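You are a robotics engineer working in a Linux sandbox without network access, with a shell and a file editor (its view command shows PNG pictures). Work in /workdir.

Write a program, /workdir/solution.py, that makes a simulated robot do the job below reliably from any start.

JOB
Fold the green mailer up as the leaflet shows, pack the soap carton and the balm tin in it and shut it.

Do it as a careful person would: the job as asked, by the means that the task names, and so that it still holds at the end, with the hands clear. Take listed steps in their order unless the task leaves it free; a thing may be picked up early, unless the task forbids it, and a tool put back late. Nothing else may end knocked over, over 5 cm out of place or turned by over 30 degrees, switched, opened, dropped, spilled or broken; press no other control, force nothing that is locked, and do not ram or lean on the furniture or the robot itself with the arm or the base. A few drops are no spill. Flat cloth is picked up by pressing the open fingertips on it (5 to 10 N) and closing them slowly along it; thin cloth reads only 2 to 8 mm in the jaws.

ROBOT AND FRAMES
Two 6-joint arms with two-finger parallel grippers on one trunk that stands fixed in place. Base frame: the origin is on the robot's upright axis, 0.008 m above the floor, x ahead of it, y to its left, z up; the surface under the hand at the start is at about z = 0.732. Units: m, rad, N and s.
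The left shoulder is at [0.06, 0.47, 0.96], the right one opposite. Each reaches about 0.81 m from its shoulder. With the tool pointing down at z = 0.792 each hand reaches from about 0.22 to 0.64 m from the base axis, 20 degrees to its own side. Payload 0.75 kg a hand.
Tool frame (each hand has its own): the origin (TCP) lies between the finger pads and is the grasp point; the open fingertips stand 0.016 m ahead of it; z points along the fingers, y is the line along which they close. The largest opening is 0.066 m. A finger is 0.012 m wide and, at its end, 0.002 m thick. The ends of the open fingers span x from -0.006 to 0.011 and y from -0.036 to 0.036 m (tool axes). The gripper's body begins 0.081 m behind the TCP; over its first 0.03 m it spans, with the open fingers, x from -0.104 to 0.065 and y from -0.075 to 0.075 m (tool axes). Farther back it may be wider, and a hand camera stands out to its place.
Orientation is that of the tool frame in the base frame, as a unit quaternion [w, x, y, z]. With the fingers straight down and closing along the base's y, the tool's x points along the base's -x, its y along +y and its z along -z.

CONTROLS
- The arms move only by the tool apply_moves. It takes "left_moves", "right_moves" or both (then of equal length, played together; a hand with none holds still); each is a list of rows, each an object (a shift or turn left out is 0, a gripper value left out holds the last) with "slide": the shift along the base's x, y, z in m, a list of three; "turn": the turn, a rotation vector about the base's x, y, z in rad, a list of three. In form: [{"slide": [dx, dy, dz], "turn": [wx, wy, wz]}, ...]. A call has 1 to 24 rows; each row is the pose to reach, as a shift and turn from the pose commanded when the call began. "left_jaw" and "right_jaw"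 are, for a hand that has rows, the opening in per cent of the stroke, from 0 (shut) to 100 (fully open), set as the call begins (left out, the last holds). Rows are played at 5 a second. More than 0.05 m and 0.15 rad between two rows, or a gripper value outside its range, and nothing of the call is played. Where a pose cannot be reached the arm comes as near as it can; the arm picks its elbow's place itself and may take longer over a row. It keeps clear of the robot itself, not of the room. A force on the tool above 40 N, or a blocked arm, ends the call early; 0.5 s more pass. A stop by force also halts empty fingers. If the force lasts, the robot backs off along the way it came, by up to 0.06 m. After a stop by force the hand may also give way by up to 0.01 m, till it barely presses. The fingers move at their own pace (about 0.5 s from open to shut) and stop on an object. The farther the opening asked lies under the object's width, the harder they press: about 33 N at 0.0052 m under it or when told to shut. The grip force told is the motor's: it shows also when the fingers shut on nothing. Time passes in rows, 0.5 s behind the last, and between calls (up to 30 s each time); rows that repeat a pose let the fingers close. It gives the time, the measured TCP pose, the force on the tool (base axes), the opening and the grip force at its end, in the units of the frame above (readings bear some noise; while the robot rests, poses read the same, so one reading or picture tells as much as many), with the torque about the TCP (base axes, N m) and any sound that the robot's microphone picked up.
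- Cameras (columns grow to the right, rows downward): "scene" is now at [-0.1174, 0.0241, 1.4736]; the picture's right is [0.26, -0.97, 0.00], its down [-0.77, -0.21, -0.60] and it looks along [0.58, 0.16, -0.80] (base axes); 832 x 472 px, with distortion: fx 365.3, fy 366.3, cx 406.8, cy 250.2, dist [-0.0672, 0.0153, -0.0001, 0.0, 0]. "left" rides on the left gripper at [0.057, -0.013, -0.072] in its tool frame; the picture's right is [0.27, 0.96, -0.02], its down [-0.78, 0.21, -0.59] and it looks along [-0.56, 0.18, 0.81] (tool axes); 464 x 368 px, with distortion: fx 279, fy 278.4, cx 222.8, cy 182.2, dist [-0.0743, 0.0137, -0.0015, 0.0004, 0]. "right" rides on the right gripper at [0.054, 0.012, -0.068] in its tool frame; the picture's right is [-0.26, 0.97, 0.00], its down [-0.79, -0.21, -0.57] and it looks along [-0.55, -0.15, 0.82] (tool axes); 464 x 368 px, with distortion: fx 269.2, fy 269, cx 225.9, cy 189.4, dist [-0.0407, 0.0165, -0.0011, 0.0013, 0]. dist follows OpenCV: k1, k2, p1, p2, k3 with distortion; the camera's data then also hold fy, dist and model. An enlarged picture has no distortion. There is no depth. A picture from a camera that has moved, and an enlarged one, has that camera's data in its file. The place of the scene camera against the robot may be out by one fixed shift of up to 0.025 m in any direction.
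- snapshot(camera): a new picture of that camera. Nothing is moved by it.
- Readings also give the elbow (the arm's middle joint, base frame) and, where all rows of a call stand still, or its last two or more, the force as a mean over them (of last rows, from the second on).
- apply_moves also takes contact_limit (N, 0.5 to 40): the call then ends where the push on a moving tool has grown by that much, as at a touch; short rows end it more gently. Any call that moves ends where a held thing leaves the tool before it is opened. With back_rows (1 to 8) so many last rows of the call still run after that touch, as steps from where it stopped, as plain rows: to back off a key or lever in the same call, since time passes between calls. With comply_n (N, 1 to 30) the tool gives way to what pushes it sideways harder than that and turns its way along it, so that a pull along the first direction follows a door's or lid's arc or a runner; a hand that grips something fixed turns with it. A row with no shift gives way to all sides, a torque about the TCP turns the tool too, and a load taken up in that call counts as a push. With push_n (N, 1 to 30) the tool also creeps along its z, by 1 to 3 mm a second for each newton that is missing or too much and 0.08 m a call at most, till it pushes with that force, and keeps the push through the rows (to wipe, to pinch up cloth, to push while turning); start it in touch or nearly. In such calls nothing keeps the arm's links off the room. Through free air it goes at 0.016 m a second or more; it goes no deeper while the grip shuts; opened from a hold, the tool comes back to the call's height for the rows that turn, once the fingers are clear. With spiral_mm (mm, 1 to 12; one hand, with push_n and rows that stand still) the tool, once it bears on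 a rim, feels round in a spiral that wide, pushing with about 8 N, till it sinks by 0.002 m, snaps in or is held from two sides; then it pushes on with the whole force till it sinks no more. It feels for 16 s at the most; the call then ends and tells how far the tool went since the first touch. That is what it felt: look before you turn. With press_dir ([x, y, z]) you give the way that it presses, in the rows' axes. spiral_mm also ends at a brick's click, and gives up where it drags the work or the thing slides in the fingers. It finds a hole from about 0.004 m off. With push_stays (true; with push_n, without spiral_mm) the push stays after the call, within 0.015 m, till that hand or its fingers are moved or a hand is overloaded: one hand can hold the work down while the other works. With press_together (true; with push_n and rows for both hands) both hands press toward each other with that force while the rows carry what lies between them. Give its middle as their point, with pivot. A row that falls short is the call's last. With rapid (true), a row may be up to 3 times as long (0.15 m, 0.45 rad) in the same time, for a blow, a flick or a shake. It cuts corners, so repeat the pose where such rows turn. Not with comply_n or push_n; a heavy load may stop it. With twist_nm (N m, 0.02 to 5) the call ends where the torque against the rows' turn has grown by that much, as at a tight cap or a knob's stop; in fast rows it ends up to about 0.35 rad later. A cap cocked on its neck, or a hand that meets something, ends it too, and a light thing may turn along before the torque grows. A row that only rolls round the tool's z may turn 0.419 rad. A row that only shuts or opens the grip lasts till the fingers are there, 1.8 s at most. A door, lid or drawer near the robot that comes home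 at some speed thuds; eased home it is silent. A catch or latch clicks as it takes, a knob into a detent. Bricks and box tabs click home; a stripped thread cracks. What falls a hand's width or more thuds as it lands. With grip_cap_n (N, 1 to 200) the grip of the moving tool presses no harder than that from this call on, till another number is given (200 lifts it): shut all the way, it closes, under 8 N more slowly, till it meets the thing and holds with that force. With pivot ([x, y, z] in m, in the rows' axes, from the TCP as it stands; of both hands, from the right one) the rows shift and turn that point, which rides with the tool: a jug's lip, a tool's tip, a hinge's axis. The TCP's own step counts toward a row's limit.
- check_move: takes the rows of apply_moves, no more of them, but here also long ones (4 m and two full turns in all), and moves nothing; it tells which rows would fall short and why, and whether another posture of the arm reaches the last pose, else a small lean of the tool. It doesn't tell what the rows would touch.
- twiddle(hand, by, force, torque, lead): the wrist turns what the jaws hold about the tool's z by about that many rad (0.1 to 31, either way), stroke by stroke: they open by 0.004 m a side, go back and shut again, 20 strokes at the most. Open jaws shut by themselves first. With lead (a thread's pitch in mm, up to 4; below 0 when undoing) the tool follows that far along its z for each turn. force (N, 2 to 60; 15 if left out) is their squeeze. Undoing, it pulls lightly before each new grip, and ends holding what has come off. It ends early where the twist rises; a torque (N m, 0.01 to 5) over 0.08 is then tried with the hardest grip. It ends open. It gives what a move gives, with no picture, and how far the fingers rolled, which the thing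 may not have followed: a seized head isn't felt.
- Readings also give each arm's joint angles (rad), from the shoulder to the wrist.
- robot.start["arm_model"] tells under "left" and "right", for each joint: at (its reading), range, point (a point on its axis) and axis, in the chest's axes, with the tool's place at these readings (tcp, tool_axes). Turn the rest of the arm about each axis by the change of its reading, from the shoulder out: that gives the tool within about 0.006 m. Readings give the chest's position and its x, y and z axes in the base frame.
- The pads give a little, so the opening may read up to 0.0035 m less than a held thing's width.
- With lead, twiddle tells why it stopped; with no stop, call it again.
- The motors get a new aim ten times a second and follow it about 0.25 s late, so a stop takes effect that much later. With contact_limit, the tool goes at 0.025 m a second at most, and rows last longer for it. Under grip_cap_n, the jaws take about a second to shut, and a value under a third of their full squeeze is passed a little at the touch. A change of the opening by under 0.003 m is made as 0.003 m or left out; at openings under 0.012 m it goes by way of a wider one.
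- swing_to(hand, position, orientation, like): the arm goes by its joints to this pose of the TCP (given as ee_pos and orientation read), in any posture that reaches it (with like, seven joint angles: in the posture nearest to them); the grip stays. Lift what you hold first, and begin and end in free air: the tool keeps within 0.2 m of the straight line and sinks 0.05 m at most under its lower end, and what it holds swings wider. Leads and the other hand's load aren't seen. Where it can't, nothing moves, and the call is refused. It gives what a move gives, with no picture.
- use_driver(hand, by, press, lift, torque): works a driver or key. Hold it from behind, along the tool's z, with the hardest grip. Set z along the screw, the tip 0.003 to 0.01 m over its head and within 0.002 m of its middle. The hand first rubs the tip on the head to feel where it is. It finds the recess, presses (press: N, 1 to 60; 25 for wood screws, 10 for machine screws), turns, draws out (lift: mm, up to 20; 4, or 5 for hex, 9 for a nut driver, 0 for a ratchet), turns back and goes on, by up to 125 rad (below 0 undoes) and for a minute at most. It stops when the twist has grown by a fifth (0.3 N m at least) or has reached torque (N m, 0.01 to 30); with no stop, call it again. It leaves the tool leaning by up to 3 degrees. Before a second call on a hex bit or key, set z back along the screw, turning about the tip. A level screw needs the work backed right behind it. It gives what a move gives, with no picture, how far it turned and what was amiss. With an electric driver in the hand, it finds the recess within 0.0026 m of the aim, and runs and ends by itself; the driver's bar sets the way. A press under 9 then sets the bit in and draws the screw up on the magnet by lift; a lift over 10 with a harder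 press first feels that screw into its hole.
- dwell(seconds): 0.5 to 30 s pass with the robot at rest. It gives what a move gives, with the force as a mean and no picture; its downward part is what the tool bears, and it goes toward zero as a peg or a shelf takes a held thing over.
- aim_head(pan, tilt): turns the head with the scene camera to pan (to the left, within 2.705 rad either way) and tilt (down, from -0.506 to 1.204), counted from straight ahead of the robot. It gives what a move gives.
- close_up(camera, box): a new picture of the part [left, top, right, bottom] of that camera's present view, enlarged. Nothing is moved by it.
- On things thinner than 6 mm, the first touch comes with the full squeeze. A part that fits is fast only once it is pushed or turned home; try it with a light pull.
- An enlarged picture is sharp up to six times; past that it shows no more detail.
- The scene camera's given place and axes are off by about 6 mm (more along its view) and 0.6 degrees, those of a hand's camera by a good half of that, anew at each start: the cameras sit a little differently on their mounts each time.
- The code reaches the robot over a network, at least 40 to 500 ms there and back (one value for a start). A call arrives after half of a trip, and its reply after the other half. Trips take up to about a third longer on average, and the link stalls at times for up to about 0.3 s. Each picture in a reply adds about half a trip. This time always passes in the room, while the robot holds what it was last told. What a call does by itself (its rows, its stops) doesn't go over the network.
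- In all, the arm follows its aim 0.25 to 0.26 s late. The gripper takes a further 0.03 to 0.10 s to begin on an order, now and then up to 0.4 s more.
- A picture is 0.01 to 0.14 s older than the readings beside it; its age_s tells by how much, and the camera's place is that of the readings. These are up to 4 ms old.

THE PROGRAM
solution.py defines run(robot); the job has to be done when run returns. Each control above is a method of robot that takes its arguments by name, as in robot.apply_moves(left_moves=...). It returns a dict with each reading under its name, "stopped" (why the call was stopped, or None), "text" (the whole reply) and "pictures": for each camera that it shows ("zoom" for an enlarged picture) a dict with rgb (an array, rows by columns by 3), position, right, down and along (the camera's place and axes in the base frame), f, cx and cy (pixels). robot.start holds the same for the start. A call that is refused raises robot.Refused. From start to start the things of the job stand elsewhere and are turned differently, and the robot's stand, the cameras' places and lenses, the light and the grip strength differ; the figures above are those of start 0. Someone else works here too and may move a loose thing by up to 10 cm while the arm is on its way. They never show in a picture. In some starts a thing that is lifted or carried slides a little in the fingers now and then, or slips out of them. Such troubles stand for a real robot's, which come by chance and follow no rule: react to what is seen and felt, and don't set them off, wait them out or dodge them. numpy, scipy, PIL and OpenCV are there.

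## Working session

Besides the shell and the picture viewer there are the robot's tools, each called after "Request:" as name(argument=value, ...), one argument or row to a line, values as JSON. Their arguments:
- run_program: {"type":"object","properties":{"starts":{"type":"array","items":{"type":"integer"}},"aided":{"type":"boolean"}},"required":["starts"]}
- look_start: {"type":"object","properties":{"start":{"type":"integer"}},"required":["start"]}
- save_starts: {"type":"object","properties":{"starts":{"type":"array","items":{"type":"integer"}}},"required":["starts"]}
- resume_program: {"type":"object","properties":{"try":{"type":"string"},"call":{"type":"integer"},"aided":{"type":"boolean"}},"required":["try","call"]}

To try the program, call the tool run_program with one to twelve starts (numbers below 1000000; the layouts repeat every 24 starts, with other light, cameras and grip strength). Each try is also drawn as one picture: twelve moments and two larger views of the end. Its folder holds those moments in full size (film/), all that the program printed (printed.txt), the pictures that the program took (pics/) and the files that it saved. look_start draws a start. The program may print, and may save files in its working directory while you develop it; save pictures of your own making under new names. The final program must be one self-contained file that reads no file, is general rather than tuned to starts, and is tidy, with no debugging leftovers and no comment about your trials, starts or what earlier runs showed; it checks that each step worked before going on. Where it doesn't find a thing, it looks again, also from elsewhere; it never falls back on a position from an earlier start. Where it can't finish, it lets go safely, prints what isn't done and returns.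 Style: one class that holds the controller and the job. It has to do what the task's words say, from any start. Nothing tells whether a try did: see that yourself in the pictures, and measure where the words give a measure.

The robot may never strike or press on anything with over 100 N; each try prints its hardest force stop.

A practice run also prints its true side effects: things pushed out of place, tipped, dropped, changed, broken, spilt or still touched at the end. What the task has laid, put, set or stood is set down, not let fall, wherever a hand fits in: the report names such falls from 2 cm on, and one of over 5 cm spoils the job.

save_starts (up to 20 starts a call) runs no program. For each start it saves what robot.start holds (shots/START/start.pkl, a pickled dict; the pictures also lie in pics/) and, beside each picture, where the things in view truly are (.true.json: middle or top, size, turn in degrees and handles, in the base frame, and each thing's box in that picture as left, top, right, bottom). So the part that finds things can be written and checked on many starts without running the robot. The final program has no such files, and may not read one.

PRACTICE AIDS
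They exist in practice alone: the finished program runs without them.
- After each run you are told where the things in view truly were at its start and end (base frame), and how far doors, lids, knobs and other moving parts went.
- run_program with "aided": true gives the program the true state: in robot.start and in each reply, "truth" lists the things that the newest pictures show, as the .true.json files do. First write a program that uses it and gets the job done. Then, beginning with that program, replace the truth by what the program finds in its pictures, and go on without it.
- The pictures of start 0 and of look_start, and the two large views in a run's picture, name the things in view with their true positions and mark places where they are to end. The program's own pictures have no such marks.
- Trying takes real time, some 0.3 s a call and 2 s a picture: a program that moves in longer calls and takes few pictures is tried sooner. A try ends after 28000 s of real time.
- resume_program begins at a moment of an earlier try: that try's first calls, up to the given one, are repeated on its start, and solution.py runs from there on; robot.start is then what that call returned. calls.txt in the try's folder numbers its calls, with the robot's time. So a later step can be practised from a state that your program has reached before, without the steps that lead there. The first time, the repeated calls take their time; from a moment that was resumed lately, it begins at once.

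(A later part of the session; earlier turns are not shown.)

Request:
run_program(
  starts=[216,217,218,219,220,221,222,223,224,225,226,227],
)

```text
start 216: the program ran to its end; ended at 1110 s after 483 calls; force stops 0; side effects: none; picture: runs/106_start216/film.png
truly, at the start (base frame, m): green mailer middle [0.363, 0.258, 0.734], turned -64.0 degrees; soap carton middle [0.342, -0.065, 0.75], turned 96.0 degrees; green mailer inside top [0.367, 0.26, 0.735], turned -64.0 degrees; balm tin middle [0.441, -0.099, 0.749], turned 28.0 degrees; green mailer back wall middle [0.443, 0.296, 0.734], turned to -0.0 degrees (shut 90.0, open 0.0); green mailer left back ear middle [0.392, 0.399, 0.734], turned to 0.0 degrees (shut 90.0, open 0.0); green mailer lid middle [0.521, 0.333, 0.734], turned to -0.0 degrees (shut 90.0, open 0.0); green mailer left outer wall middle [0.309, 0.371, 0.734], turned to -0.0 degrees (shut 90.0, open 0.0); green mailer left lid wing middle [0.475, 0.428, 0.734], turned to 0.0 degrees (shut 90.0, open 0.0); green mailer left wall top middle [0.294, 0.402, 0.734], turned to 0.0 degrees (shut 90.0, open 0.0); green mailer right back ear middle [0.491, 0.192, 0.734], turned to 0.0 degrees (shut 90.0, open 0.0); green mailer front wall middle [0.284, 0.22, 0.734], turned to 0.0 degrees (shut 90.0, open 0.0); green mailer right lid wing middle [0.566, 0.238, 0.734], turned to 0.0 degrees (shut 90.0, open 0.0); green mailer right outer wall middle [0.417, 0.145, 0.734], turned to -0.0 degrees (shut 90.0, open 0.0); green mailer left inner wall middle [0.279, 0.433, 0.734], turned to 0.0 degrees (shut 90.0, open 0.0); green mailer left front ear middle [0.235, 0.324, 0.734], turned to -0.0 degrees (shut 90.0,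 open 0.0)
truly, at the end (base frame, m): green mailer middle [0.322, 0.11, 0.734], turned -92.0 degrees; soap carton middle [0.325, 0.147, 0.745], turned -5.0 degrees; green mailer inside top [0.326, 0.11, 0.735], turned -92.0 degrees; balm tin middle [0.336, 0.079, 0.744], turned -90.0 degrees; order board middle [0.382, -0.088, 0.736], turned -107.0 degrees; green mailer right wall top middle [0.318, 0.02, 0.797], turned to 79.9 degrees (shut 90.0, open 0.0); green mailer left wall top middle [0.325, 0.2, 0.797], turned to 82.1 degrees (shut 90.0, open 0.0); green mailer right outer wall middle [0.318, 0.016, 0.765], turned to 89.6 degrees (shut 90.0, open 0.0); green mailer left outer wall middle [0.326, 0.203, 0.765], turned to 89.6 degrees (shut 90.0, open 0.0); green mailer right inner wall middle [0.318, 0.023, 0.767], turned to 99.4 degrees (shut 90.0, open 0.0); green mailer right lid wing middle [0.319, 0.027, 0.771], turned to 89.1 degrees (shut 90.0, open 0.0); green mailer left inner wall middle [0.325, 0.196, 0.767], turned to 97.2 degrees (shut 90.0, open 0.0); green mailer right front ear middle [0.286, 0.021, 0.764], turned to 89.5 degrees (shut 90.0, open 0.0); green mailer left lid wing middle [0.326, 0.192, 0.771], turned to 89.1 degrees (shut 90.0, open 0.0); green mailer lid middle [0.322, 0.11, 0.794], turned to 91.1 degrees (shut 90.0, open 0.0); green mailer back wall middle [0.377, 0.107, 0.765], turned to 91.2 degrees (shut 90.0, open 0.0)
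truly, parts that move: green mailer back wall turns from 90 (shut) to 0 (open) degrees: -0 at the start, -0 to 135.5 on the way, 91.2 at the end; green mailer left back ear turns from 90 (shut) to 0 (open) degrees: 0 at the start, -1.4 to 142.5 on the way, 89.5 at the end; green mailer lid turns from 90 (shut) to 0 (open) degrees: -0 at the start, -47.3 to 91.2 on the way, 91.1 at the end; green mailer left outer wall turns from 90 (shut) to 0 (open) degrees: -0 at the start, -0 to 90.4 on the way, 89.6 at the end; green mailer left lid wing turns from 90 (shut) to 0 (open) degrees: 0 at the start, -0.7 to 147.8 on the way, 89.1 at the end; green mailer left wall top turns from 90 (shut) to 0 (open) degrees: 0 at the start, 0 to 99.1 on the way, 82.1 at the end; green mailer right back ear turns from 90 (shut) to 0 (open) degrees: 0 at the start, -2.7 to 148.3 on the way, 89.5 at the end; green mailer front wall turns from 90 (shut) to 0 (open) degrees: 0 at the start, 0 to 139.3 on the way, 89.2 at the end
Could not fold the right back ear: the right back ear does not stay folded
The mailer is folded, packed and shut.

start 217: the program ran to its end; ended at 1038 s after 459 calls; force stops 0; side effects: none; picture: runs/106_start217/film.png
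truly, at the start (base frame, m): green mailer middle [0.377, 0.041, 0.738], turned -134.0 degrees; soap carton middle [0.357, -0.359, 0.754], turned -40.0 degrees; green mailer inside top [0.38, 0.038, 0.74], turned -134.0 degrees; balm tin middle [0.383, -0.293, 0.753], turned 168.0 degrees; green mailer right outer wall middle [0.29, -0.049, 0.738], turned to -0.0 degrees (shut 90.0, open 0.0); green mailer front wall middle [0.314, 0.102, 0.738], turned to 0.0 degrees (shut 90.0, open 0.0); green mailer back wall middle [0.441, -0.021, 0.738], turned to -0.0 degrees (shut 90.0, open 0.0); green mailer right front ear middle [0.235, 0.019, 0.738], turned to -0.0 degrees (shut 90.0, open 0.0); green mailer right back ear middle [0.36, -0.102, 0.738], turned to 0.0 degrees (shut 90.0, open 0.0); green mailer right wall top middle [0.266, -0.074, 0.738], turned to 0.0 degrees (shut 90.0, open 0.0); green mailer right inner wall middle [0.242, -0.099, 0.738], turned to 0.0 degrees (shut 90.0, open 0.0); green mailer left outer wall middle [0.464, 0.131, 0.738], turned to -0.0 degrees (shut 90.0, open 0.0); green mailer left front ear middle [0.395, 0.184, 0.738], turned to -0.0 degrees (shut 90.0, open 0.0); green mailer left back ear middle [0.52, 0.063, 0.738], turned to 0.0 degrees (shut 90.0, open 0.0); green mailer lid middle [0.503, -0.081, 0.738], turned to -0.0 degrees (shut 90.0, open 0.0); green mailer right lid wing middle [0.43, -0.156, 0.738], turned to 0.0 degrees (shut 90.0, open 0.0)
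truly, at the end (base frame, m): green mailer middle [0.321, 0.103, 0.738], turned -91.0 degrees; soap carton middle [0.319, 0.135, 0.75], turned 178.0 degrees; green mailer inside top [0.325, 0.103, 0.74], turned -91.0 degrees; balm tin middle [0.324, 0.072, 0.749], turned 50.0 degrees; order board middle [0.377, -0.323, 0.741], turned -40.0 degrees; green mailer right wall top middle [0.32, 0.013, 0.802], turned to 79.9 degrees (shut 90.0, open 0.0); green mailer left wall top middle [0.322, 0.193, 0.802], turned to 81.9 degrees (shut 90.0, open 0.0); green mailer right outer wall middle [0.32, 0.01, 0.77], turned to 89.6 degrees (shut 90.0, open 0.0); green mailer right inner wall middle [0.32, 0.017, 0.772], turned to 99.4 degrees (shut 90.0, open 0.0); green mailer right lid wing middle [0.321, 0.021, 0.776], turned to 89.5 degrees (shut 90.0, open 0.0); green mailer right front ear middle [0.288, 0.013, 0.769], turned to 89.5 degrees (shut 90.0, open 0.0); green mailer left outer wall middle [0.322, 0.197, 0.77], turned to 89.6 degrees (shut 90.0, open 0.0); green mailer left inner wall middle [0.322, 0.189, 0.771], turned to 97.4 degrees (shut 90.0, open 0.0); green mailer left lid wing middle [0.323, 0.185, 0.776], turned to 89.5 degrees (shut 90.0, open 0.0); green mailer lid middle [0.321, 0.103, 0.799], turned to 91.1 degrees (shut 90.0, open 0.0); green mailer back wall middle [0.377, 0.102, 0.77], turned to 91.2 degrees (shut 90.0, open 0.0)
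truly, parts that move: green mailer right outer wall turns from 90 (shut) to 0 (open) degrees: -0 at the start, -0 to 90.4 on the way, 89.6 at the end; green mailer front wall turns from 90 (shut) to 0 (open) degrees: 0 at the start, 0 to 140.5 on the way, 89.2 at the end; green mailer back wall turns from 90 (shut) to 0 (open) degrees: -0 at the start, -0 to 136 on the way, 91.2 at the end; green mailer right front ear turns from 90 (shut) to 0 (open) degrees: -0 at the start, -8.6 to 148.6 on the way, 89.5 at the end; green mailer right back ear turns from 90 (shut) to 0 (open) degrees: 0 at the start, -3.8 to 148.2 on the way, 89.5 at the end; green mailer right wall top turns from 90 (shut) to 0 (open) degrees: 0 at the start, 0 to 93.7 on the way, 79.9 at the end; green mailer right inner wall turns from 90 (shut) to 0 (open) degrees: 0 at the start, 0 to 109.9 on the way, 99.4 at the end; green mailer left outer wall turns from 90 (shut) to 0 (open) degrees: -0 at the start, -0 to 90.4 on the way, 89.6 at the end
The mailer is folded, packed and shut.

start 218: the program ran to its end; ended at 1074 s after 450 calls; force stops 0; side effects: none; picture: runs/106_start218/film.png
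truly, at the start (base frame, m): green mailer middle [0.323, 0.132, 0.732], turned -61.0 degrees; soap carton middle [0.271, -0.159, 0.749], turned -120.0 degrees; green mailer inside top [0.327, 0.134, 0.734], turned -61.0 degrees; balm tin middle [0.385, -0.197, 0.748], turned 52.0 degrees; order board middle [0.317, -0.177, 0.735], turned -123.0 degrees; green mailer front wall middle [0.247, 0.09, 0.732], turned to 0.0 degrees (shut 90.0, open 0.0); green mailer back wall middle [0.401, 0.174, 0.732], turned to -0.0 degrees (shut 90.0, open 0.0); green mailer left outer wall middle [0.263, 0.242, 0.732], turned to -0.0 degrees (shut 90.0, open 0.0); green mailer right front ear middle [0.303, -0.01, 0.732], turned to -0.0 degrees (shut 90.0, open 0.0); green mailer left front ear middle [0.192, 0.191, 0.732], turned to -0.0 degrees (shut 90.0, open 0.0); green mailer left back ear middle [0.344, 0.274, 0.732], turned to 0.0 degrees (shut 90.0, open 0.0); green mailer right inner wall middle [0.417, -0.038, 0.732], turned to 0.0 degrees (shut 90.0, open 0.0); green mailer right outer wall middle [0.383, 0.022, 0.732], turned to -0.0 degrees (shut 90.0, open 0.0); green mailer left wall top middle [0.247, 0.272, 0.732], turned to 0.0 degrees (shut 90.0, open 0.0); green mailer right wall top middle [0.4, -0.008, 0.732], turned to 0.0 degrees (shut 90.0, open 0.0); green mailer right back ear middle [0.455, 0.073, 0.732], turned to 0.0 degrees (shut 90.0, open 0.0)
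truly, at the end (base frame, m): green mailer middle [0.331, 0.11, 0.732], turned -94.0 degrees; soap carton middle [0.336, 0.143, 0.744], turned -7.0 degrees; green mailer inside top [0.335, 0.109, 0.734], turned -94.0 degrees; balm tin middle [0.329, 0.078, 0.743], turned -71.0 degrees; order board middle [0.32, -0.179, 0.735], turned -123.0 degrees; green mailer right wall top middle [0.324, 0.02, 0.796], turned to 79.9 degrees (shut 90.0, open 0.0); green mailer left wall top middle [0.337, 0.2, 0.796], turned to 81.8 degrees (shut 90.0, open 0.0); green mailer right outer wall middle [0.324, 0.016, 0.764], turned to 89.6 degrees (shut 90.0, open 0.0); green mailer right inner wall middle [0.324, 0.024, 0.766], turned to 99.4 degrees (shut 90.0, open 0.0); green mailer left outer wall middle [0.337, 0.203, 0.764], turned to 89.6 degrees (shut 90.0, open 0.0); green mailer right lid wing middle [0.326, 0.027, 0.77], turned to 89.1 degrees (shut 90.0, open 0.0); green mailer right front ear middle [0.292, 0.022, 0.763], turned to 89.5 degrees (shut 90.0, open 0.0); green mailer left inner wall middle [0.337, 0.196, 0.765], turned to 97.5 degrees (shut 90.0, open 0.0); green mailer left lid wing middle [0.337, 0.192, 0.77], turned to 89.1 degrees (shut 90.0, open 0.0); green mailer lid middle [0.331, 0.11, 0.793], turned to 91.2 degrees (shut 90.0, open 0.0); green mailer back wall middle [0.386, 0.106, 0.764], turned to 91.2 degrees (shut 90.0, open 0.0)
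truly, parts that move: green mailer front wall turns from 90 (shut) to 0 (open) degrees: 0 at the start, 0 to 139.7 on the way, 89.2 at the end; green mailer back wall turns from 90 (shut) to 0 (open) degrees: -0 at the start, -0.1 to 136.3 on the way, 91.2 at the end; green mailer left outer wall turns from 90 (shut) to 0 (open) degrees: -0 at the start, -0 to 90.4 on the way, 89.6 at the end; green mailer right front ear turns from 90 (shut) to 0 (open) degrees: -0 at the start, -6.8 to 150.9 on the way, 89.5 at the end; green mailer left front ear turns from 90 (shut) to 0 (open) degrees: -0 at the start, -6.8 to 163.5 on the way, 89.5 at the end; green mailer left back ear turns from 90 (shut) to 0 (open) degrees: 0 at the start, -2.5 to 145.1 on the way, 89.5 at the end; green mailer right inner wall turns from 90 (shut) to 0 (open) degrees: 0 at the start, 0 to 110.3 on the way, 99.4 at the end; green mailer right outer wall turns from 90 (shut) to 0 (open) degrees: -0 at the start, -0 to 90.4 on the way, 89.6 at the end
The mailer is folded, packed and shut.

start 219: the program ran to its end; ended at 1216 s after 510 calls; force stops 1, the hardest at 40 N; side effects: none; picture: runs/106_start219/film.png
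truly, at the start (base frame, m): green mailer middle [0.297, 0.154, 0.738], turned -77.0 degrees; soap carton middle [0.519, -0.045, 0.753], turned -124.0 degrees; green mailer inside top [0.301, 0.155, 0.739], turned -77.0 degrees; balm tin middle [0.6, -0.1, 0.753], turned -105.0 degrees; green mailer left lid wing middle [0.443, 0.298, 0.738], turned to 0.0 degrees (shut 90.0, open 0.0); mailer leaflet middle [0.635, 0.392, 0.869], turned -61.0 degrees; green mailer left back ear middle [0.355, 0.286, 0.738], turned to 0.0 degrees (shut 90.0, open 0.0); green mailer lid middle [0.467, 0.195, 0.738], turned to -0.0 degrees (shut 90.0, open 0.0); green mailer back wall middle [0.383, 0.175, 0.738], turned to -0.0 degrees (shut 90.0, open 0.0); green mailer tuck flap middle [0.548, 0.214, 0.738], turned to -0.0 degrees (shut 90.0, open 0.0); green mailer left outer wall middle [0.268, 0.276, 0.738], turned to -0.0 degrees (shut 90.0, open 0.0); green mailer left wall top middle [0.26, 0.31, 0.738], turned to 0.0 degrees (shut 90.0, open 0.0); green mailer left inner wall middle [0.252, 0.343, 0.738], turned to 0.0 degrees (shut 90.0, open 0.0); green mailer right lid wing middle [0.492, 0.093, 0.738], turned to 0.0 degrees (shut 90.0, open 0.0); green mailer right back ear middle [0.408, 0.063, 0.738], turned to 0.0 degrees (shut 90.0, open 0.0); green mailer front wall middle [0.212, 0.134, 0.738], turned to 0.0 degrees (shut 90.0, open 0.0)
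truly, at the end (base frame, m): green mailer middle [0.337, 0.095, 0.738], turned -91.0 degrees; soap carton middle [0.338, 0.13, 0.749], turned 178.0 degrees; green mailer inside top [0.341, 0.095, 0.739], turned -91.0 degrees; balm tin middle [0.349, 0.064, 0.749], turned -121.0 degrees; green mailer right wall top middle [0.335, 0.005, 0.802], turned to 80.6 degrees (shut 90.0, open 0.0); green mailer left wall top middle [0.338, 0.185, 0.802], turned to 81.6 degrees (shut 90.0, open 0.0); green mailer right outer wall middle [0.335, 0.002, 0.77], turned to 89.6 degrees (shut 90.0, open 0.0); green mailer right front ear middle [0.303, 0.006, 0.769], turned to 89.5 degrees (shut 90.0, open 0.0); green mailer right inner wall middle [0.335, 0.009, 0.771], turned to 98.7 degrees (shut 90.0, open 0.0); green mailer right lid wing middle [0.336, 0.013, 0.775], turned to 89.1 degrees (shut 90.0, open 0.0); mailer leaflet middle [0.644, 0.394, 0.869], turned -62.0 degrees; green mailer left outer wall middle [0.339, 0.189, 0.77], turned to 89.6 degrees (shut 90.0, open 0.0); green mailer left inner wall middle [0.338, 0.182, 0.771], turned to 97.6 degrees (shut 90.0, open 0.0); green mailer left lid wing middle [0.339, 0.177, 0.776], turned to 89.3 degrees (shut 90.0, open 0.0); order board middle [0.55, -0.053, 0.74], turned -123.0 degrees; green mailer lid middle [0.337, 0.095, 0.799], turned to 91.1 degrees (shut 90.0, open 0.0)
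truly, parts that move: green mailer left lid wing turns from 90 (shut) to 0 (open) degrees: 0 at the start, -0.7 to 150.5 on the way, 89.3 at the end; green mailer left back ear turns from 90 (shut) to 0 (open) degrees: 0 at the start, -1.2 to 147.4 on the way, 89.5 at the end; green mailer lid turns from 90 (shut) to 0 (open) degrees: -0 at the start, -46 to 91.2 on the way, 91.1 at the end; green mailer back wall turns from 90 (shut) to 0 (open) degrees: -0 at the start, -0 to 137.6 on the way, 91.2 at the end; green mailer tuck flap turns from 90 (shut) to 0 (open) degrees: -0 at the start, -1.5 to 139.3 on the way, 88.5 at the end; green mailer left outer wall turns from 90 (shut) to 0 (open) degrees: -0 at the start, -0 to 90.4 on the way, 89.6 at the end; green mailer left wall top turns from 90 (shut) to 0 (open) degrees: 0 at the start, 0 to 99.6 on the way, 81.6 at the end; green mailer left inner wall turns from 90 (shut) to 0 (open) degrees: 0 at the start, 0 to 107.2 on the way, 97.6 at the end
Could not stand the back wall up: the fingers are caught at the back wall
Could not lock the right side: row 1 steps farther than a row can; nothing moved
The mailer is folded, packed and shut.

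start 220: the program ran to its end; ended at 1116 s after 457 calls; force stops 0; side effects: none; picture: runs/106_start220/film.png
truly, at the start (base frame, m): green mailer middle [0.341, 0.19, 0.745], turned -110.0 degrees; soap carton middle [0.351, -0.153, 0.761], turned -112.0 degrees; green mailer inside top [0.345, 0.188, 0.746], turned -110.0 degrees; balm tin middle [0.466, -0.157, 0.76], turned -74.0 degrees; order board middle [0.404, -0.157, 0.747], turned -98.0 degrees; green mailer left outer wall middle [0.383, 0.307, 0.745], turned to -0.0 degrees (shut 90.0, open 0.0); green mailer back wall middle [0.424, 0.16, 0.745], turned to -0.0 degrees (shut 90.0, open 0.0); green mailer front wall middle [0.258, 0.219, 0.745], turned to 0.0 degrees (shut 90.0, open 0.0); green mailer right inner wall middle [0.275, 0.007, 0.745], turned to 0.0 degrees (shut 90.0, open 0.0); green mailer left back ear middle [0.461, 0.268, 0.745], turned to 0.0 degrees (shut 90.0, open 0.0); green mailer left front ear middle [0.298, 0.327, 0.745], turned to -0.0 degrees (shut 90.0, open 0.0); green mailer left wall top middle [0.395, 0.34, 0.745], turned to 0.0 degrees (shut 90.0, open 0.0); green mailer right wall top middle [0.286, 0.039, 0.745], turned to 0.0 degrees (shut 90.0, open 0.0); green mailer right back ear middle [0.383, 0.052, 0.745], turned to 0.0 degrees (shut 90.0, open 0.0); green mailer left inner wall middle [0.407, 0.372, 0.745], turned to 0.0 degrees (shut 90.0, open 0.0); green mailer right outer wall middle [0.298, 0.072, 0.745], turned to -0.0 degrees (shut 90.0, open 0.0)
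truly, at the end (base frame, m): green mailer middle [0.329, 0.108, 0.745], turned -94.0 degrees; soap carton middle [0.331, 0.145, 0.756], turned -6.0 degrees; green mailer inside top [0.333, 0.108, 0.746], turned -94.0 degrees; balm tin middle [0.334, 0.076, 0.755], turned 168.0 degrees; order board middle [0.404, -0.157, 0.747], turned -98.0 degrees; green mailer right wall top middle [0.322, 0.018, 0.808], turned to 80.6 degrees (shut 90.0, open 0.0); green mailer left wall top middle [0.336, 0.198, 0.808], turned to 82.1 degrees (shut 90.0, open 0.0); green mailer right outer wall middle [0.322, 0.015, 0.776], turned to 89.6 degrees (shut 90.0, open 0.0); green mailer left outer wall middle [0.336, 0.201, 0.776], turned to 89.6 degrees (shut 90.0, open 0.0); green mailer right inner wall middle [0.323, 0.022, 0.778], turned to 98.6 degrees (shut 90.0, open 0.0); green mailer right lid wing middle [0.324, 0.026, 0.782], turned to 89.1 degrees (shut 90.0, open 0.0); green mailer right front ear middle [0.291, 0.021, 0.775], turned to 89.5 degrees (shut 90.0, open 0.0); green mailer left inner wall middle [0.336, 0.194, 0.778], turned to 97.2 degrees (shut 90.0, open 0.0); green mailer left lid wing middle [0.336, 0.19, 0.782], turned to 89.1 degrees (shut 90.0, open 0.0); green mailer lid middle [0.329, 0.108, 0.805], turned to 91.1 degrees (shut 90.0, open 0.0); green mailer back wall middle [0.385, 0.104, 0.776], turned to 91.2 degrees (shut 90.0, open 0.0)
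truly, parts that move: green mailer left outer wall turns from 90 (shut) to 0 (open) degrees: -0 at the start, -0 to 90.3 on the way, 89.6 at the end; green mailer back wall turns from 90 (shut) to 0 (open) degrees: -0 at the start, -0 to 135.5 on the way, 91.2 at the end; green mailer front wall turns from 90 (shut) to 0 (open) degrees: 0 at the start, 0 to 138.7 on the way, 89.2 at the end; green mailer right inner wall turns from 90 (shut) to 0 (open) degrees: 0 at the start, 0 to 103.2 on the way, 98.6 at the end; green mailer left back ear turns from 90 (shut) to 0 (open) degrees: 0 at the start, -1.5 to 142.1 on the way, 89.5 at the end; green mailer left front ear turns from 90 (shut) to 0 (open) degrees: -0 at the start, -5.7 to 160.1 on the way, 89.5 at the end; green mailer left wall top turns from 90 (shut) to 0 (open) degrees: 0 at the start, 0 to 99.1 on the way, 82.1 at the end; green mailer right wall top turns from 90 (shut) to 0 (open) degrees: 0 at the start, 0 to 91 on the way, 80.6 at the end
The mailer is folded, packed and shut.

start 221: the program ran to its end; ended at 1322 s after 552 calls; force stops 1, the hardest at 40 N; side effects: none; picture: runs/106_start221/film.png
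truly, at the start (base frame, m): green mailer middle [0.331, -0.007, 0.732], turned -118.0 degrees; soap carton middle [0.214, -0.327, 0.748], turned -6.0 degrees; green mailer inside top [0.335, -0.009, 0.733], turned -118.0 degrees; balm tin middle [0.306, -0.348, 0.748], turned 36.0 degrees; green mailer front wall middle [0.254, 0.034, 0.732], turned to 0.0 degrees (shut 90.0, open 0.0); green mailer right outer wall middle [0.272, -0.118, 0.732], turned to -0.0 degrees (shut 90.0, open 0.0); green mailer right front ear middle [0.201, -0.068, 0.732], turned to -0.0 degrees (shut 90.0, open 0.0); green mailer right wall top middle [0.256, -0.149, 0.732], turned to 0.0 degrees (shut 90.0, open 0.0); green mailer back wall middle [0.409, -0.049, 0.732], turned to -0.0 degrees (shut 90.0, open 0.0); green mailer right back ear middle [0.354, -0.15, 0.732], turned to 0.0 degrees (shut 90.0, open 0.0); order board middle [0.271, -0.326, 0.734], turned -105.0 degrees; green mailer right inner wall middle [0.24, -0.179, 0.732], turned to 0.0 degrees (shut 90.0, open 0.0); green mailer left outer wall middle [0.39, 0.103, 0.732], turned to -0.0 degrees (shut 90.0, open 0.0); green mailer left front ear middle [0.309, 0.135, 0.732], turned to -0.0 degrees (shut 90.0, open 0.0); green mailer left back ear middle [0.462, 0.053, 0.732], turned to 0.0 degrees (shut 90.0, open 0.0); green mailer lid middle [0.485, -0.089, 0.732], turned to -0.0 degrees (shut 90.0, open 0.0)
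truly, at the end (base frame, m): green mailer middle [0.325, 0.103, 0.732], turned -91.0 degrees; soap carton middle [0.325, 0.136, 0.743], turned 179.0 degrees; green mailer inside top [0.329, 0.103, 0.733], turned -91.0 degrees; balm tin middle [0.323, 0.072, 0.743], turned -122.0 degrees; order board middle [0.271, -0.326, 0.734], turned -105.0 degrees; green mailer right wall top middle [0.324, 0.013, 0.796], turned to 79.6 degrees (shut 90.0, open 0.0); green mailer left wall top middle [0.326, 0.193, 0.796], turned to 81.5 degrees (shut 90.0, open 0.0); green mailer right outer wall middle [0.324, 0.01, 0.764], turned to 89.7 degrees (shut 90.0, open 0.0); green mailer right inner wall middle [0.324, 0.017, 0.765], turned to 99.7 degrees (shut 90.0, open 0.0); green mailer left outer wall middle [0.326, 0.197, 0.764], turned to 89.6 degrees (shut 90.0, open 0.0); green mailer right front ear middle [0.292, 0.014, 0.763], turned to 89.5 degrees (shut 90.0, open 0.0); green mailer right lid wing middle [0.325, 0.022, 0.77], turned to 90.5 degrees (shut 90.0, open 0.0); green mailer left inner wall middle [0.326, 0.19, 0.765], turned to 97.8 degrees (shut 90.0, open 0.0); green mailer left lid wing middle [0.327, 0.186, 0.77], turned to 89.1 degrees (shut 90.0, open 0.0); green mailer lid middle [0.325, 0.103, 0.793], turned to 91.1 degrees (shut 90.0, open 0.0); green mailer back wall middle [0.381, 0.103, 0.764], turned to 91.2 degrees (shut 90.0, open 0.0)
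truly, parts that move: green mailer front wall turns from 90 (shut) to 0 (open) degrees: 0 at the start, 0 to 139.6 on the way, 89.2 at the end; green mailer right outer wall turns from 90 (shut) to 0 (open) degrees: -0 at the start, -0 to 90.4 on the way, 89.7 at the end; green mailer right front ear turns from 90 (shut) to 0 (open) degrees: -0 at the start, -6.7 to 150.3 on the way, 89.5 at the end; green mailer right wall top turns from 90 (shut) to 0 (open) degrees: 0 at the start, 0 to 90.8 on the way, 79.6 at the end; green mailer back wall turns from 90 (shut) to 0 (open) degrees: -0 at the start, -0 to 135.6 on the way, 91.2 at the end; green mailer right back ear turns from 90 (shut) to 0 (open) degrees: 0 at the start, -3.5 to 147.9 on the way, 89.5 at the end; green mailer right inner wall turns from 90 (shut) to 0 (open) degrees: 0 at the start, 0 to 110.3 on the way, 99.7 at the end; green mailer left outer wall turns from 90 (shut) to 0 (open) degrees: -0 at the start, -0 to 90.4 on the way, 89.6 at the end
Could not lock the right side: the tabs of the right side did not click home
The mailer is folded, packed and shut.

start 222: the program ran to its end; ended at 1088 s after 451 calls; force stops 0; side effects: none; picture: runs/106_start222/film.png
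truly, at the start (base frame, m): green mailer middle [0.312, 0.223, 0.744], turned -89.0 degrees; soap carton middle [0.3, -0.069, 0.761], turned 103.0 degrees; green mailer inside top [0.316, 0.223, 0.745], turned -89.0 degrees; balm tin middle [0.39, -0.097, 0.759], turned 86.0 degrees; green mailer left back ear middle [0.398, 0.339, 0.744], turned to 0.0 degrees (shut 90.0, open 0.0); green mailer left lid wing middle [0.486, 0.33, 0.744], turned to 0.0 degrees (shut 90.0, open 0.0); green mailer left wall top middle [0.311, 0.383, 0.744], turned to 0.0 degrees (shut 90.0, open 0.0); green mailer left outer wall middle [0.311, 0.348, 0.744], turned to -0.0 degrees (shut 90.0, open 0.0); green mailer left inner wall middle [0.31, 0.417, 0.744], turned to 0.0 degrees (shut 90.0, open 0.0); green mailer back wall middle [0.4, 0.224, 0.744], turned to -0.0 degrees (shut 90.0, open 0.0); green mailer lid middle [0.487, 0.225, 0.744], turned to -0.0 degrees (shut 90.0, open 0.0); order board middle [0.338, -0.08, 0.746], turned -88.0 degrees; green mailer right inner wall middle [0.314, 0.029, 0.744], turned to 0.0 degrees (shut 90.0, open 0.0); green mailer left front ear middle [0.224, 0.337, 0.744], turned to -0.0 degrees (shut 90.0, open 0.0); green mailer tuck flap middle [0.569, 0.225, 0.744], turned to -0.0 degrees (shut 90.0, open 0.0); green mailer right wall top middle [0.314, 0.063, 0.744], turned to 0.0 degrees (shut 90.0, open 0.0)
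truly, at the end (base frame, m): green mailer middle [0.339, 0.103, 0.744], turned -85.0 degrees; soap carton middle [0.335, 0.136, 0.756], turned 2.0 degrees; green mailer inside top [0.343, 0.103, 0.745], turned -85.0 degrees; balm tin middle [0.347, 0.068, 0.754], turned -23.0 degrees; order board middle [0.338, -0.081, 0.746], turned -88.0 degrees; green mailer right wall top middle [0.347, 0.013, 0.807], turned to 80.6 degrees (shut 90.0, open 0.0); green mailer left wall top middle [0.331, 0.192, 0.807], turned to 83.8 degrees (shut 90.0, open 0.0); green mailer right outer wall middle [0.347, 0.009, 0.776], turned to 89.6 degrees (shut 90.0, open 0.0); green mailer right inner wall middle [0.347, 0.016, 0.777], turned to 98.6 degrees (shut 90.0, open 0.0); green mailer right lid wing middle [0.347, 0.021, 0.781], turned to 90.3 degrees (shut 90.0, open 0.0); green mailer left outer wall middle [0.33, 0.196, 0.776], turned to 89.6 degrees (shut 90.0, open 0.0); green mailer left inner wall middle [0.331, 0.189, 0.777], turned to 95.5 degrees (shut 90.0, open 0.0); green mailer left lid wing middle [0.332, 0.183, 0.781], turned to 92.3 degrees (shut 90.0, open 0.0); green mailer lid middle [0.339, 0.103, 0.805], turned to 91.2 degrees (shut 90.0, open 0.0); green mailer front wall middle [0.282, 0.097, 0.775], turned to 89.2 degrees (shut 90.0, open 0.0); green mailer tuck flap middle [0.285, 0.098, 0.774], turned to 88.4 degrees (shut 90.0, open 0.0)
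truly, parts that move: green mailer left back ear turns from 90 (shut) to 0 (open) degrees: 0 at the start, -1.3 to 148 on the way, 89.5 at the end; green mailer left lid wing turns from 90 (shut) to 0 (open) degrees: 0 at the start, -0.6 to 155.5 on the way, 92.3 at the end; green mailer left wall top turns from 90 (shut) to 0 (open) degrees: 0 at the start, -0.1 to 99.2 on the way, 83.8 at the end; green mailer left outer wall turns from 90 (shut) to 0 (open) degrees: -0 at the start, -0 to 90.4 on the way, 89.6 at the end; green mailer left inner wall turns from 90 (shut) to 0 (open) degrees: 0 at the start, 0 to 99.8 on the way, 95.5 at the end; green mailer back wall turns from 90 (shut) to 0 (open) degrees: -0 at the start, -0 to 135.9 on the way, 91.2 at the end; green mailer lid turns from 90 (shut) to 0 (open) degrees: -0 at the start, -46.2 to 91.2 on the way, 91.2 at the end; green mailer right inner wall turns from 90 (shut) to 0 (open) degrees: 0 at the start, 0 to 109.5 on the way, 98.6 at the end
The mailer is folded, packed and shut.

start 223: the program ran to its end; ended at 1246 s after 469 calls; force stops 0; side effects: none; picture: runs/106_start223/film.png
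truly, at the start (base frame, m): green mailer middle [0.459, 0.202, 0.738], turned -61.0 degrees; soap carton middle [0.495, -0.212, 0.754], turned -43.0 degrees; green mailer inside top [0.463, 0.204, 0.739], turned -61.0 degrees; balm tin middle [0.589, -0.164, 0.753], turned -101.0 degrees; green mailer front wall middle [0.383, 0.159, 0.738], turned to 0.0 degrees (shut 90.0, open 0.0); green mailer left front ear middle [0.327, 0.26, 0.738], turned to -0.0 degrees (shut 90.0, open 0.0); green mailer right front ear middle [0.44, 0.06, 0.738], turned to -0.0 degrees (shut 90.0, open 0.0); green mailer left outer wall middle [0.398, 0.311, 0.738], turned to -0.0 degrees (shut 90.0, open 0.0); green mailer left wall top middle [0.381, 0.342, 0.738], turned to 0.0 degrees (shut 90.0, open 0.0); green mailer right outer wall middle [0.521, 0.093, 0.738], turned to -0.0 degrees (shut 90.0, open 0.0); green mailer left inner wall middle [0.364, 0.371, 0.738], turned to 0.0 degrees (shut 90.0, open 0.0); green mailer back wall middle [0.536, 0.246, 0.738], turned to -0.0 degrees (shut 90.0, open 0.0); green mailer right wall top middle [0.538, 0.063, 0.738], turned to 0.0 degrees (shut 90.0, open 0.0); green mailer left back ear middle [0.478, 0.345, 0.738], turned to 0.0 degrees (shut 90.0, open 0.0); green mailer right inner wall middle [0.555, 0.033, 0.738], turned to 0.0 degrees (shut 90.0, open 0.0); green mailer right back ear middle [0.591, 0.145, 0.738], turned to 0.0 degrees (shut 90.0, open 0.0)
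truly, at the end (base frame, m): green mailer middle [0.319, 0.107, 0.738], turned -93.0 degrees; soap carton middle [0.324, 0.142, 0.749], turned -6.0 degrees; green mailer inside top [0.323, 0.107, 0.739], turned -93.0 degrees; balm tin middle [0.32, 0.076, 0.748], turned -141.0 degrees; order board middle [0.535, -0.184, 0.74], turned -64.0 degrees; green mailer right wall top middle [0.314, 0.017, 0.801], turned to 81.2 degrees (shut 90.0, open 0.0); green mailer left wall top middle [0.323, 0.197, 0.801], turned to 81.8 degrees (shut 90.0, open 0.0); green mailer right outer wall middle [0.314, 0.013, 0.769], turned to 89.6 degrees (shut 90.0, open 0.0); green mailer left outer wall middle [0.324, 0.2, 0.769], turned to 89.6 degrees (shut 90.0, open 0.0); green mailer right inner wall middle [0.314, 0.02, 0.771], turned to 98.0 degrees (shut 90.0, open 0.0); green mailer right lid wing middle [0.315, 0.024, 0.775], turned to 89.1 degrees (shut 90.0, open 0.0); green mailer right front ear middle [0.282, 0.018, 0.768], turned to 89.5 degrees (shut 90.0, open 0.0); green mailer left inner wall middle [0.323, 0.193, 0.771], turned to 97.5 degrees (shut 90.0, open 0.0); green mailer left lid wing middle [0.324, 0.189, 0.775], turned to 89.1 degrees (shut 90.0, open 0.0); green mailer lid middle [0.319, 0.107, 0.798], turned to 91.2 degrees (shut 90.0, open 0.0); green mailer back wall middle [0.374, 0.104, 0.769], turned to 91.2 degrees (shut 90.0, open 0.0)
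truly, parts that move: green mailer front wall turns from 90 (shut) to 0 (open) degrees: 0 at the start, 0 to 140.3 on the way, 89.2 at the end; green mailer left front ear turns from 90 (shut) to 0 (open) degrees: -0 at the start, -8 to 161.8 on the way, 89.5 at the end; green mailer right front ear turns from 90 (shut) to 0 (open) degrees: -0 at the start, -8 to 145.9 on the way, 89.5 at the end; green mailer left outer wall turns from 90 (shut) to 0 (open) degrees: -0 at the start, -0 to 90.4 on the way, 89.6 at the end; green mailer left wall top turns from 90 (shut) to 0 (open) degrees: 0 at the start, -0.1 to 99.2 on the way, 81.8 at the end; green mailer right outer wall turns from 90 (shut) to 0 (open) degrees: -0 at the start, -0.8 to 90.4 on the way, 89.6 at the end; green mailer left inner wall turns from 90 (shut) to 0 (open) degrees: 0 at the start, -0.1 to 109.4 on the way, 97.5 at the end; green mailer back wall turns from 90 (shut) to 0 (open) degrees: -0 at the start, -0 to 136.4 on the way, 91.2 at the end
The mailer is folded, packed and shut.

start 224: the program ran to its end; ended at 1138 s after 464 calls; force stops 0; side effects: none; picture: runs/106_start224/film.png
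truly, at the start (base frame, m): green mailer middle [0.295, 0.204, 0.734], turned -49.0 degrees; soap carton middle [0.39, -0.247, 0.75], turned 82.0 degrees; green mailer inside top [0.298, 0.207, 0.735], turned -49.0 degrees; balm tin middle [0.365, -0.153, 0.749], turned -127.0 degrees; order board middle [0.373, -0.207, 0.736], turned 23.0 degrees; green mailer lid middle [0.427, 0.318, 0.734], turned to -0.0 degrees (shut 90.0, open 0.0); green mailer tuck flap middle [0.49, 0.372, 0.734], turned to -0.0 degrees (shut 90.0, open 0.0); green mailer right lid wing middle [0.497, 0.239, 0.734], turned to 0.0 degrees (shut 90.0, open 0.0); green mailer back wall middle [0.362, 0.262, 0.734], turned to -0.0 degrees (shut 90.0, open 0.0); green mailer left lid wing middle [0.359, 0.398, 0.734], turned to 0.0 degrees (shut 90.0, open 0.0); green mailer right back ear middle [0.436, 0.174, 0.734], turned to 0.0 degrees (shut 90.0, open 0.0); green mailer right inner wall middle [0.422, 0.057, 0.734], turned to 0.0 degrees (shut 90.0, open 0.0); green mailer left back ear middle [0.286, 0.348, 0.734], turned to 0.0 degrees (shut 90.0, open 0.0); mailer leaflet middle [0.738, 0.242, 0.865], turned -68.0 degrees; green mailer right front ear middle [0.305, 0.061, 0.734], turned to -0.0 degrees (shut 90.0, open 0.0); green mailer right wall top middle [0.4, 0.083, 0.734], turned to 0.0 degrees (shut 90.0, open 0.0)
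truly, at the end (base frame, m): green mailer middle [0.339, 0.108, 0.734], turned -92.0 degrees; soap carton middle [0.34, 0.145, 0.746], turned 178.0 degrees; green mailer inside top [0.343, 0.108, 0.735], turned -92.0 degrees; balm tin middle [0.349, 0.074, 0.744], turned 116.0 degrees; order board middle [0.373, -0.207, 0.736], turned 23.0 degrees; green mailer right wall top middle [0.336, 0.018, 0.797], turned to 80.2 degrees (shut 90.0, open 0.0); green mailer left wall top middle [0.341, 0.198, 0.797], turned to 84.3 degrees (shut 90.0, open 0.0); green mailer right outer wall middle [0.336, 0.014, 0.765], turned to 89.6 degrees (shut 90.0, open 0.0); green mailer right inner wall middle [0.336, 0.021, 0.767], turned to 99.1 degrees (shut 90.0, open 0.0); green mailer left outer wall middle [0.341, 0.201, 0.765], turned to 89.6 degrees (shut 90.0, open 0.0); green mailer right front ear middle [0.304, 0.019, 0.764], turned to 89.5 degrees (shut 90.0, open 0.0); green mailer right lid wing middle [0.337, 0.026, 0.771], turned to 90.7 degrees (shut 90.0, open 0.0); green mailer left inner wall middle [0.341, 0.194, 0.766], turned to 95.0 degrees (shut 90.0, open 0.0); green mailer left lid wing middle [0.342, 0.19, 0.771], turned to 89.7 degrees (shut 90.0, open 0.0); green mailer lid middle [0.339, 0.108, 0.794], turned to 91.2 degrees (shut 90.0, open 0.0); green mailer back wall middle [0.395, 0.106, 0.765], turned to 91.2 degrees (shut 90.0, open 0.0)
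truly, parts that move: green mailer lid turns from 90 (shut) to 0 (open) degrees: -0 at the start, -44.8 to 91.2 on the way, 91.2 at the end; green mailer tuck flap turns from 90 (shut) to 0 (open) degrees: -0 at the start, -4.3 to 139.5 on the way, 88.4 at the end; green mailer right lid wing turns from 90 (shut) to 0 (open) degrees: 0 at the start, -29.8 to 152.7 on the way, 90.7 at the end; green mailer back wall turns from 90 (shut) to 0 (open) degrees: -0 at the start, -0 to 136.1 on the way, 91.2 at the end; green mailer left lid wing turns from 90 (shut) to 0 (open) degrees: 0 at the start, -1 to 151.1 on the way, 89.7 at the end; green mailer right back ear turns from 90 (shut) to 0 (open) degrees: 0 at the start, -3.4 to 149.3 on the way, 89.5 at the end; green mailer right inner wall turns from 90 (shut) to 0 (open) degrees: 0 at the start, 0 to 109.2 on the way, 99.1 at the end; green mailer left back ear turns from 90 (shut) to 0 (open) degrees: 0 at the start, -2.3 to 140.3 on the way, 89.5 at the end
The mailer is folded, packed and shut.

start 225: the program ran to its end; ended at 1021 s after 446 calls; force stops 0; side effects: none; picture: runs/106_start225/film.png
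truly, at the start (base frame, m): green mailer middle [0.271, 0.209, 0.743], turned -75.0 degrees; soap carton middle [0.464, -0.076, 0.76], turned -17.0 degrees; green mailer inside top [0.275, 0.21, 0.744], turned -75.0 degrees; balm tin middle [0.374, -0.089, 0.759], turned 91.0 degrees; green mailer right inner wall middle [0.322, 0.022, 0.743], turned to 0.0 degrees (shut 90.0, open 0.0); order board middle [0.442, -0.082, 0.745], turned 90.0 degrees; green mailer right wall top middle [0.313, 0.055, 0.743], turned to 0.0 degrees (shut 90.0, open 0.0); green mailer right outer wall middle [0.304, 0.088, 0.743], turned to -0.0 degrees (shut 90.0, open 0.0); green mailer right back ear middle [0.385, 0.121, 0.743], turned to 0.0 degrees (shut 90.0, open 0.0); green mailer right front ear middle [0.218, 0.075, 0.743], turned to -0.0 degrees (shut 90.0, open 0.0); green mailer back wall middle [0.356, 0.232, 0.743], turned to -0.0 degrees (shut 90.0, open 0.0); green mailer lid middle [0.439, 0.255, 0.743], turned to -0.0 degrees (shut 90.0, open 0.0); green mailer left back ear middle [0.324, 0.343, 0.743], turned to 0.0 degrees (shut 90.0, open 0.0); green mailer left lid wing middle [0.412, 0.357, 0.743], turned to 0.0 degrees (shut 90.0, open 0.0); green mailer right lid wing middle [0.467, 0.154, 0.743], turned to 0.0 degrees (shut 90.0, open 0.0); green mailer left outer wall middle [0.238, 0.329, 0.743], turned to -0.0 degrees (shut 90.0, open 0.0)
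truly, at the end (base frame, m): green mailer middle [0.334, 0.107, 0.743], turned -89.0 degrees; soap carton middle [0.332, 0.14, 0.755], turned 2.0 degrees; green mailer inside top [0.338, 0.107, 0.744], turned -89.0 degrees; balm tin middle [0.344, 0.075, 0.754], turned -24.0 degrees; order board middle [0.442, -0.082, 0.745], turned 90.0 degrees; green mailer right wall top middle [0.335, 0.016, 0.806], turned to 80.3 degrees (shut 90.0, open 0.0); green mailer left wall top middle [0.333, 0.197, 0.806], turned to 83.0 degrees (shut 90.0, open 0.0); green mailer right outer wall middle [0.336, 0.013, 0.775], turned to 89.6 degrees (shut 90.0, open 0.0); green mailer right front ear middle [0.304, 0.016, 0.773], turned to 89.5 degrees (shut 90.0, open 0.0); green mailer right inner wall middle [0.335, 0.02, 0.776], turned to 98.9 degrees (shut 90.0, open 0.0); green mailer right lid wing middle [0.336, 0.024, 0.78], turned to 89.1 degrees (shut 90.0, open 0.0); green mailer left outer wall middle [0.333, 0.2, 0.775], turned to 89.6 degrees (shut 90.0, open 0.0); green mailer left inner wall middle [0.333, 0.193, 0.776], turned to 96.3 degrees (shut 90.0, open 0.0); green mailer left lid wing middle [0.334, 0.189, 0.78], turned to 89.5 degrees (shut 90.0, open 0.0); green mailer lid middle [0.334, 0.107, 0.804], turned to 91.1 degrees (shut 90.0, open 0.0); green mailer front wall middle [0.277, 0.106, 0.774], turned to 89.2 degrees (shut 90.0, open 0.0)
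truly, parts that move: green mailer right inner wall turns from 90 (shut) to 0 (open) degrees: 0 at the start, 0 to 101.4 on the way, 98.9 at the end; green mailer right wall top turns from 90 (shut) to 0 (open) degrees: 0 at the start, 0 to 92.2 on the way, 80.3 at the end; green mailer right outer wall turns from 90 (shut) to 0 (open) degrees: -0 at the start, -0 to 90.4 on the way, 89.6 at the end; green mailer right back ear turns from 90 (shut) to 0 (open) degrees: 0 at the start, -3.7 to 147.5 on the way, 89.5 at the end; green mailer right front ear turns from 90 (shut) to 0 (open) degrees: -0 at the start, -7.2 to 151.3 on the way, 89.5 at the end; green mailer back wall turns from 90 (shut) to 0 (open) degrees: -0 at the start, -0 to 135.9 on the way, 91.2 at the end; green mailer lid turns from 90 (shut) to 0 (open) degrees: -0 at the start, -46 to 91.2 on the way, 91.1 at the end; green mailer left back ear turns from 90 (shut) to 0 (open) degrees: 0 at the start, -1.3 to 147 on the way, 89.5 at the end
The mailer is folded, packed and shut.

start 226: the program ran to its end; ended at 1057 s after 451 calls; force stops 0; side effects: none; picture: runs/106_start226/film.png
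truly, at the start (base frame, m): green mailer middle [0.331, 0.165, 0.737], turned -88.0 degrees; soap carton middle [0.331, -0.12, 0.755], turned 168.0 degrees; green mailer inside top [0.335, 0.165, 0.738], turned -88.0 degrees; balm tin middle [0.357, -0.193, 0.754], turned -92.0 degrees; order board middle [0.344, -0.174, 0.74], turned -168.0 degrees; green mailer right inner wall middle [0.337, -0.029, 0.737], turned to 0.0 degrees (shut 90.0, open 0.0); green mailer left back ear middle [0.414, 0.283, 0.737], turned to 0.0 degrees (shut 90.0, open 0.0); green mailer right wall top middle [0.336, 0.005, 0.737], turned to 0.0 degrees (shut 90.0, open 0.0); green mailer left lid wing middle [0.502, 0.276, 0.737], turned to 0.0 degrees (shut 90.0, open 0.0); green mailer left outer wall middle [0.327, 0.29, 0.737], turned to -0.0 degrees (shut 90.0, open 0.0); green mailer left wall top middle [0.326, 0.325, 0.737], turned to 0.0 degrees (shut 90.0, open 0.0); green mailer right outer wall middle [0.335, 0.04, 0.737], turned to -0.0 degrees (shut 90.0, open 0.0); green mailer right back ear middle [0.421, 0.053, 0.737], turned to 0.0 degrees (shut 90.0, open 0.0); green mailer left inner wall middle [0.325, 0.359, 0.737], turned to 0.0 degrees (shut 90.0, open 0.0); green mailer back wall middle [0.419, 0.168, 0.737], turned to -0.0 degrees (shut 90.0, open 0.0); green mailer lid middle [0.505, 0.17, 0.737], turned to -0.0 degrees (shut 90.0, open 0.0)
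truly, at the end (base frame, m): green mailer middle [0.338, 0.109, 0.737], turned -92.0 degrees; soap carton middle [0.337, 0.144, 0.749], turned -3.0 degrees; green mailer inside top [0.342, 0.109, 0.738], turned -92.0 degrees; balm tin middle [0.341, 0.077, 0.748], turned 129.0 degrees; order board middle [0.345, -0.169, 0.74], turned -168.0 degrees; green mailer right wall top middle [0.334, 0.019, 0.801], turned to 80.7 degrees (shut 90.0, open 0.0); green mailer left wall top middle [0.341, 0.199, 0.8], turned to 83.0 degrees (shut 90.0, open 0.0); green mailer right outer wall middle [0.334, 0.016, 0.769], turned to 89.6 degrees (shut 90.0, open 0.0); green mailer left outer wall middle [0.341, 0.203, 0.769], turned to 89.6 degrees (shut 90.0, open 0.0); green mailer right inner wall middle [0.335, 0.023, 0.77], turned to 98.6 degrees (shut 90.0, open 0.0); green mailer right lid wing middle [0.336, 0.027, 0.774], turned to 89.1 degrees (shut 90.0, open 0.0); green mailer right front ear middle [0.303, 0.02, 0.768], turned to 89.5 degrees (shut 90.0, open 0.0); green mailer left inner wall middle [0.341, 0.196, 0.77], turned to 96.3 degrees (shut 90.0, open 0.0); green mailer left lid wing middle [0.341, 0.191, 0.775], turned to 89.1 degrees (shut 90.0, open 0.0); green mailer lid middle [0.338, 0.109, 0.798], turned to 91.1 degrees (shut 90.0, open 0.0); green mailer back wall middle [0.393, 0.107, 0.769], turned to 91.2 degrees (shut 90.0, open 0.0)
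truly, parts that move: green mailer right inner wall turns from 90 (shut) to 0 (open) degrees: 0 at the start, 0 to 109.7 on the way, 98.6 at the end; green mailer left back ear turns from 90 (shut) to 0 (open) degrees: 0 at the start, -2 to 138.6 on the way, 89.5 at the end; green mailer right wall top turns from 90 (shut) to 0 (open) degrees: 0 at the start, 0 to 91.5 on the way, 80.7 at the end; green mailer left lid wing turns from 90 (shut) to 0 (open) degrees: 0 at the start, -0.8 to 149.5 on the way, 89.1 at the end; green mailer left outer wall turns from 90 (shut) to 0 (open) degrees: -0 at the start, -0 to 90.4 on the way, 89.6 at the end; green mailer left wall top turns from 90 (shut) to 0 (open) degrees: 0 at the start, 0 to 99.2 on the way, 83 at the end; green mailer right outer wall turns from 90 (shut) to 0 (open) degrees: -0 at the start, -0.4 to 90.4 on the way, 89.6 at the end; green mailer right back ear turns from 90 (shut) to 0 (open) degrees: 0 at the start, -3.6 to 149.2 on the way, 89.5 at the end
The mailer is folded, packed and shut.

start 227: the program ran to its end; ended at 1102 s after 448 calls; force stops 0; side effects: none; picture: runs/106_start227/film.png
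truly, at the start (base frame, m): green mailer middle [0.275, 0.033, 0.744], turned -94.0 degrees; soap carton middle [0.365, -0.319, 0.761], turned -160.0 degrees; green mailer inside top [0.279, 0.033, 0.746], turned -94.0 degrees; balm tin middle [0.283, -0.321, 0.761], turned -10.0 degrees; green mailer back wall middle [0.363, 0.027, 0.744], turned to -0.0 degrees (shut 90.0, open 0.0); green mailer right outer wall middle [0.265, -0.091, 0.744], turned to -0.0 degrees (shut 90.0, open 0.0); green mailer front wall middle [0.187, 0.04, 0.744], turned to 0.0 degrees (shut 90.0, open 0.0); green mailer right back ear middle [0.352, -0.088, 0.744], turned to 0.0 degrees (shut 90.0, open 0.0); green mailer right wall top middle [0.262, -0.126, 0.744], turned to 0.0 degrees (shut 90.0, open 0.0); green mailer left outer wall middle [0.284, 0.158, 0.744], turned to -0.0 degrees (shut 90.0, open 0.0); green mailer lid middle [0.449, 0.02, 0.744], turned to -0.0 degrees (shut 90.0, open 0.0); green mailer right inner wall middle [0.26, -0.16, 0.744], turned to 0.0 degrees (shut 90.0, open 0.0); green mailer left back ear middle [0.37, 0.141, 0.744], turned to 0.0 degrees (shut 90.0, open 0.0); green mailer right lid wing middle [0.441, -0.085, 0.744], turned to 0.0 degrees (shut 90.0, open 0.0); green mailer left front ear middle [0.197, 0.154, 0.744], turned to -0.0 degrees (shut 90.0, open 0.0); green mailer left wall top middle [0.287, 0.193, 0.744], turned to 0.0 degrees (shut 90.0, open 0.0)
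truly, at the end (base frame, m): green mailer middle [0.333, 0.105, 0.744], turned -91.0 degrees; soap carton middle [0.336, 0.142, 0.756], turned -5.0 degrees; green mailer inside top [0.337, 0.105, 0.746], turned -91.0 degrees; balm tin middle [0.333, 0.071, 0.755], turned 170.0 degrees; order board middle [0.337, -0.333, 0.747], turned 97.0 degrees; green mailer right wall top middle [0.331, 0.015, 0.808], turned to 80.2 degrees (shut 90.0, open 0.0); green mailer left wall top middle [0.335, 0.196, 0.808], turned to 82.8 degrees (shut 90.0, open 0.0); green mailer right outer wall middle [0.331, 0.012, 0.776], turned to 89.6 degrees (shut 90.0, open 0.0); green mailer right inner wall middle [0.331, 0.019, 0.777], turned to 99.1 degrees (shut 90.0, open 0.0); green mailer left outer wall middle [0.335, 0.199, 0.776], turned to 89.6 degrees (shut 90.0, open 0.0); green mailer right front ear middle [0.299, 0.016, 0.775], turned to 89.5 degrees (shut 90.0, open 0.0); green mailer right lid wing middle [0.332, 0.024, 0.782], turned to 91.1 degrees (shut 90.0, open 0.0); green mailer left inner wall middle [0.335, 0.192, 0.777], turned to 96.5 degrees (shut 90.0, open 0.0); green mailer left lid wing middle [0.336, 0.188, 0.782], turned to 89.1 degrees (shut 90.0, open 0.0); green mailer lid middle [0.334, 0.105, 0.805], turned to 91.2 degrees (shut 90.0, open 0.0); green mailer back wall middle [0.389, 0.104, 0.776], turned to 91.2 degrees (shut 90.0, open 0.0)
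truly, parts that move: green mailer back wall turns from 90 (shut) to 0 (open) degrees: -0 at the start, -0 to 135.8 on the way, 91.2 at the end; green mailer right outer wall turns from 90 (shut) to 0 (open) degrees: -0 at the start, -0.7 to 90.4 on the way, 89.6 at the end; green mailer front wall turns from 90 (shut) to 0 (open) degrees: 0 at the start, 0 to 139.8 on the way, 89.2 at the end; green mailer right back ear turns from 90 (shut) to 0 (open) degrees: 0 at the start, -3.4 to 150 on the way, 89.5 at the end; green mailer right wall top turns from 90 (shut) to 0 (open) degrees: 0 at the start, 0 to 91.6 on the way, 80.2 at the end; green mailer left outer wall turns from 90 (shut) to 0 (open) degrees: -0 at the start, -0 to 90.4 on the way, 89.6 at the end; green mailer lid turns from 90 (shut) to 0 (open) degrees: -0 at the start, -46 to 91.2 on the way, 91.2 at the end; green mailer right inner wall turns from 90 (shut) to 0 (open) degrees: 0 at the start, 0 to 109.6 on the way, 99.1 at the end
The mailer is folded, packed and shut.
```

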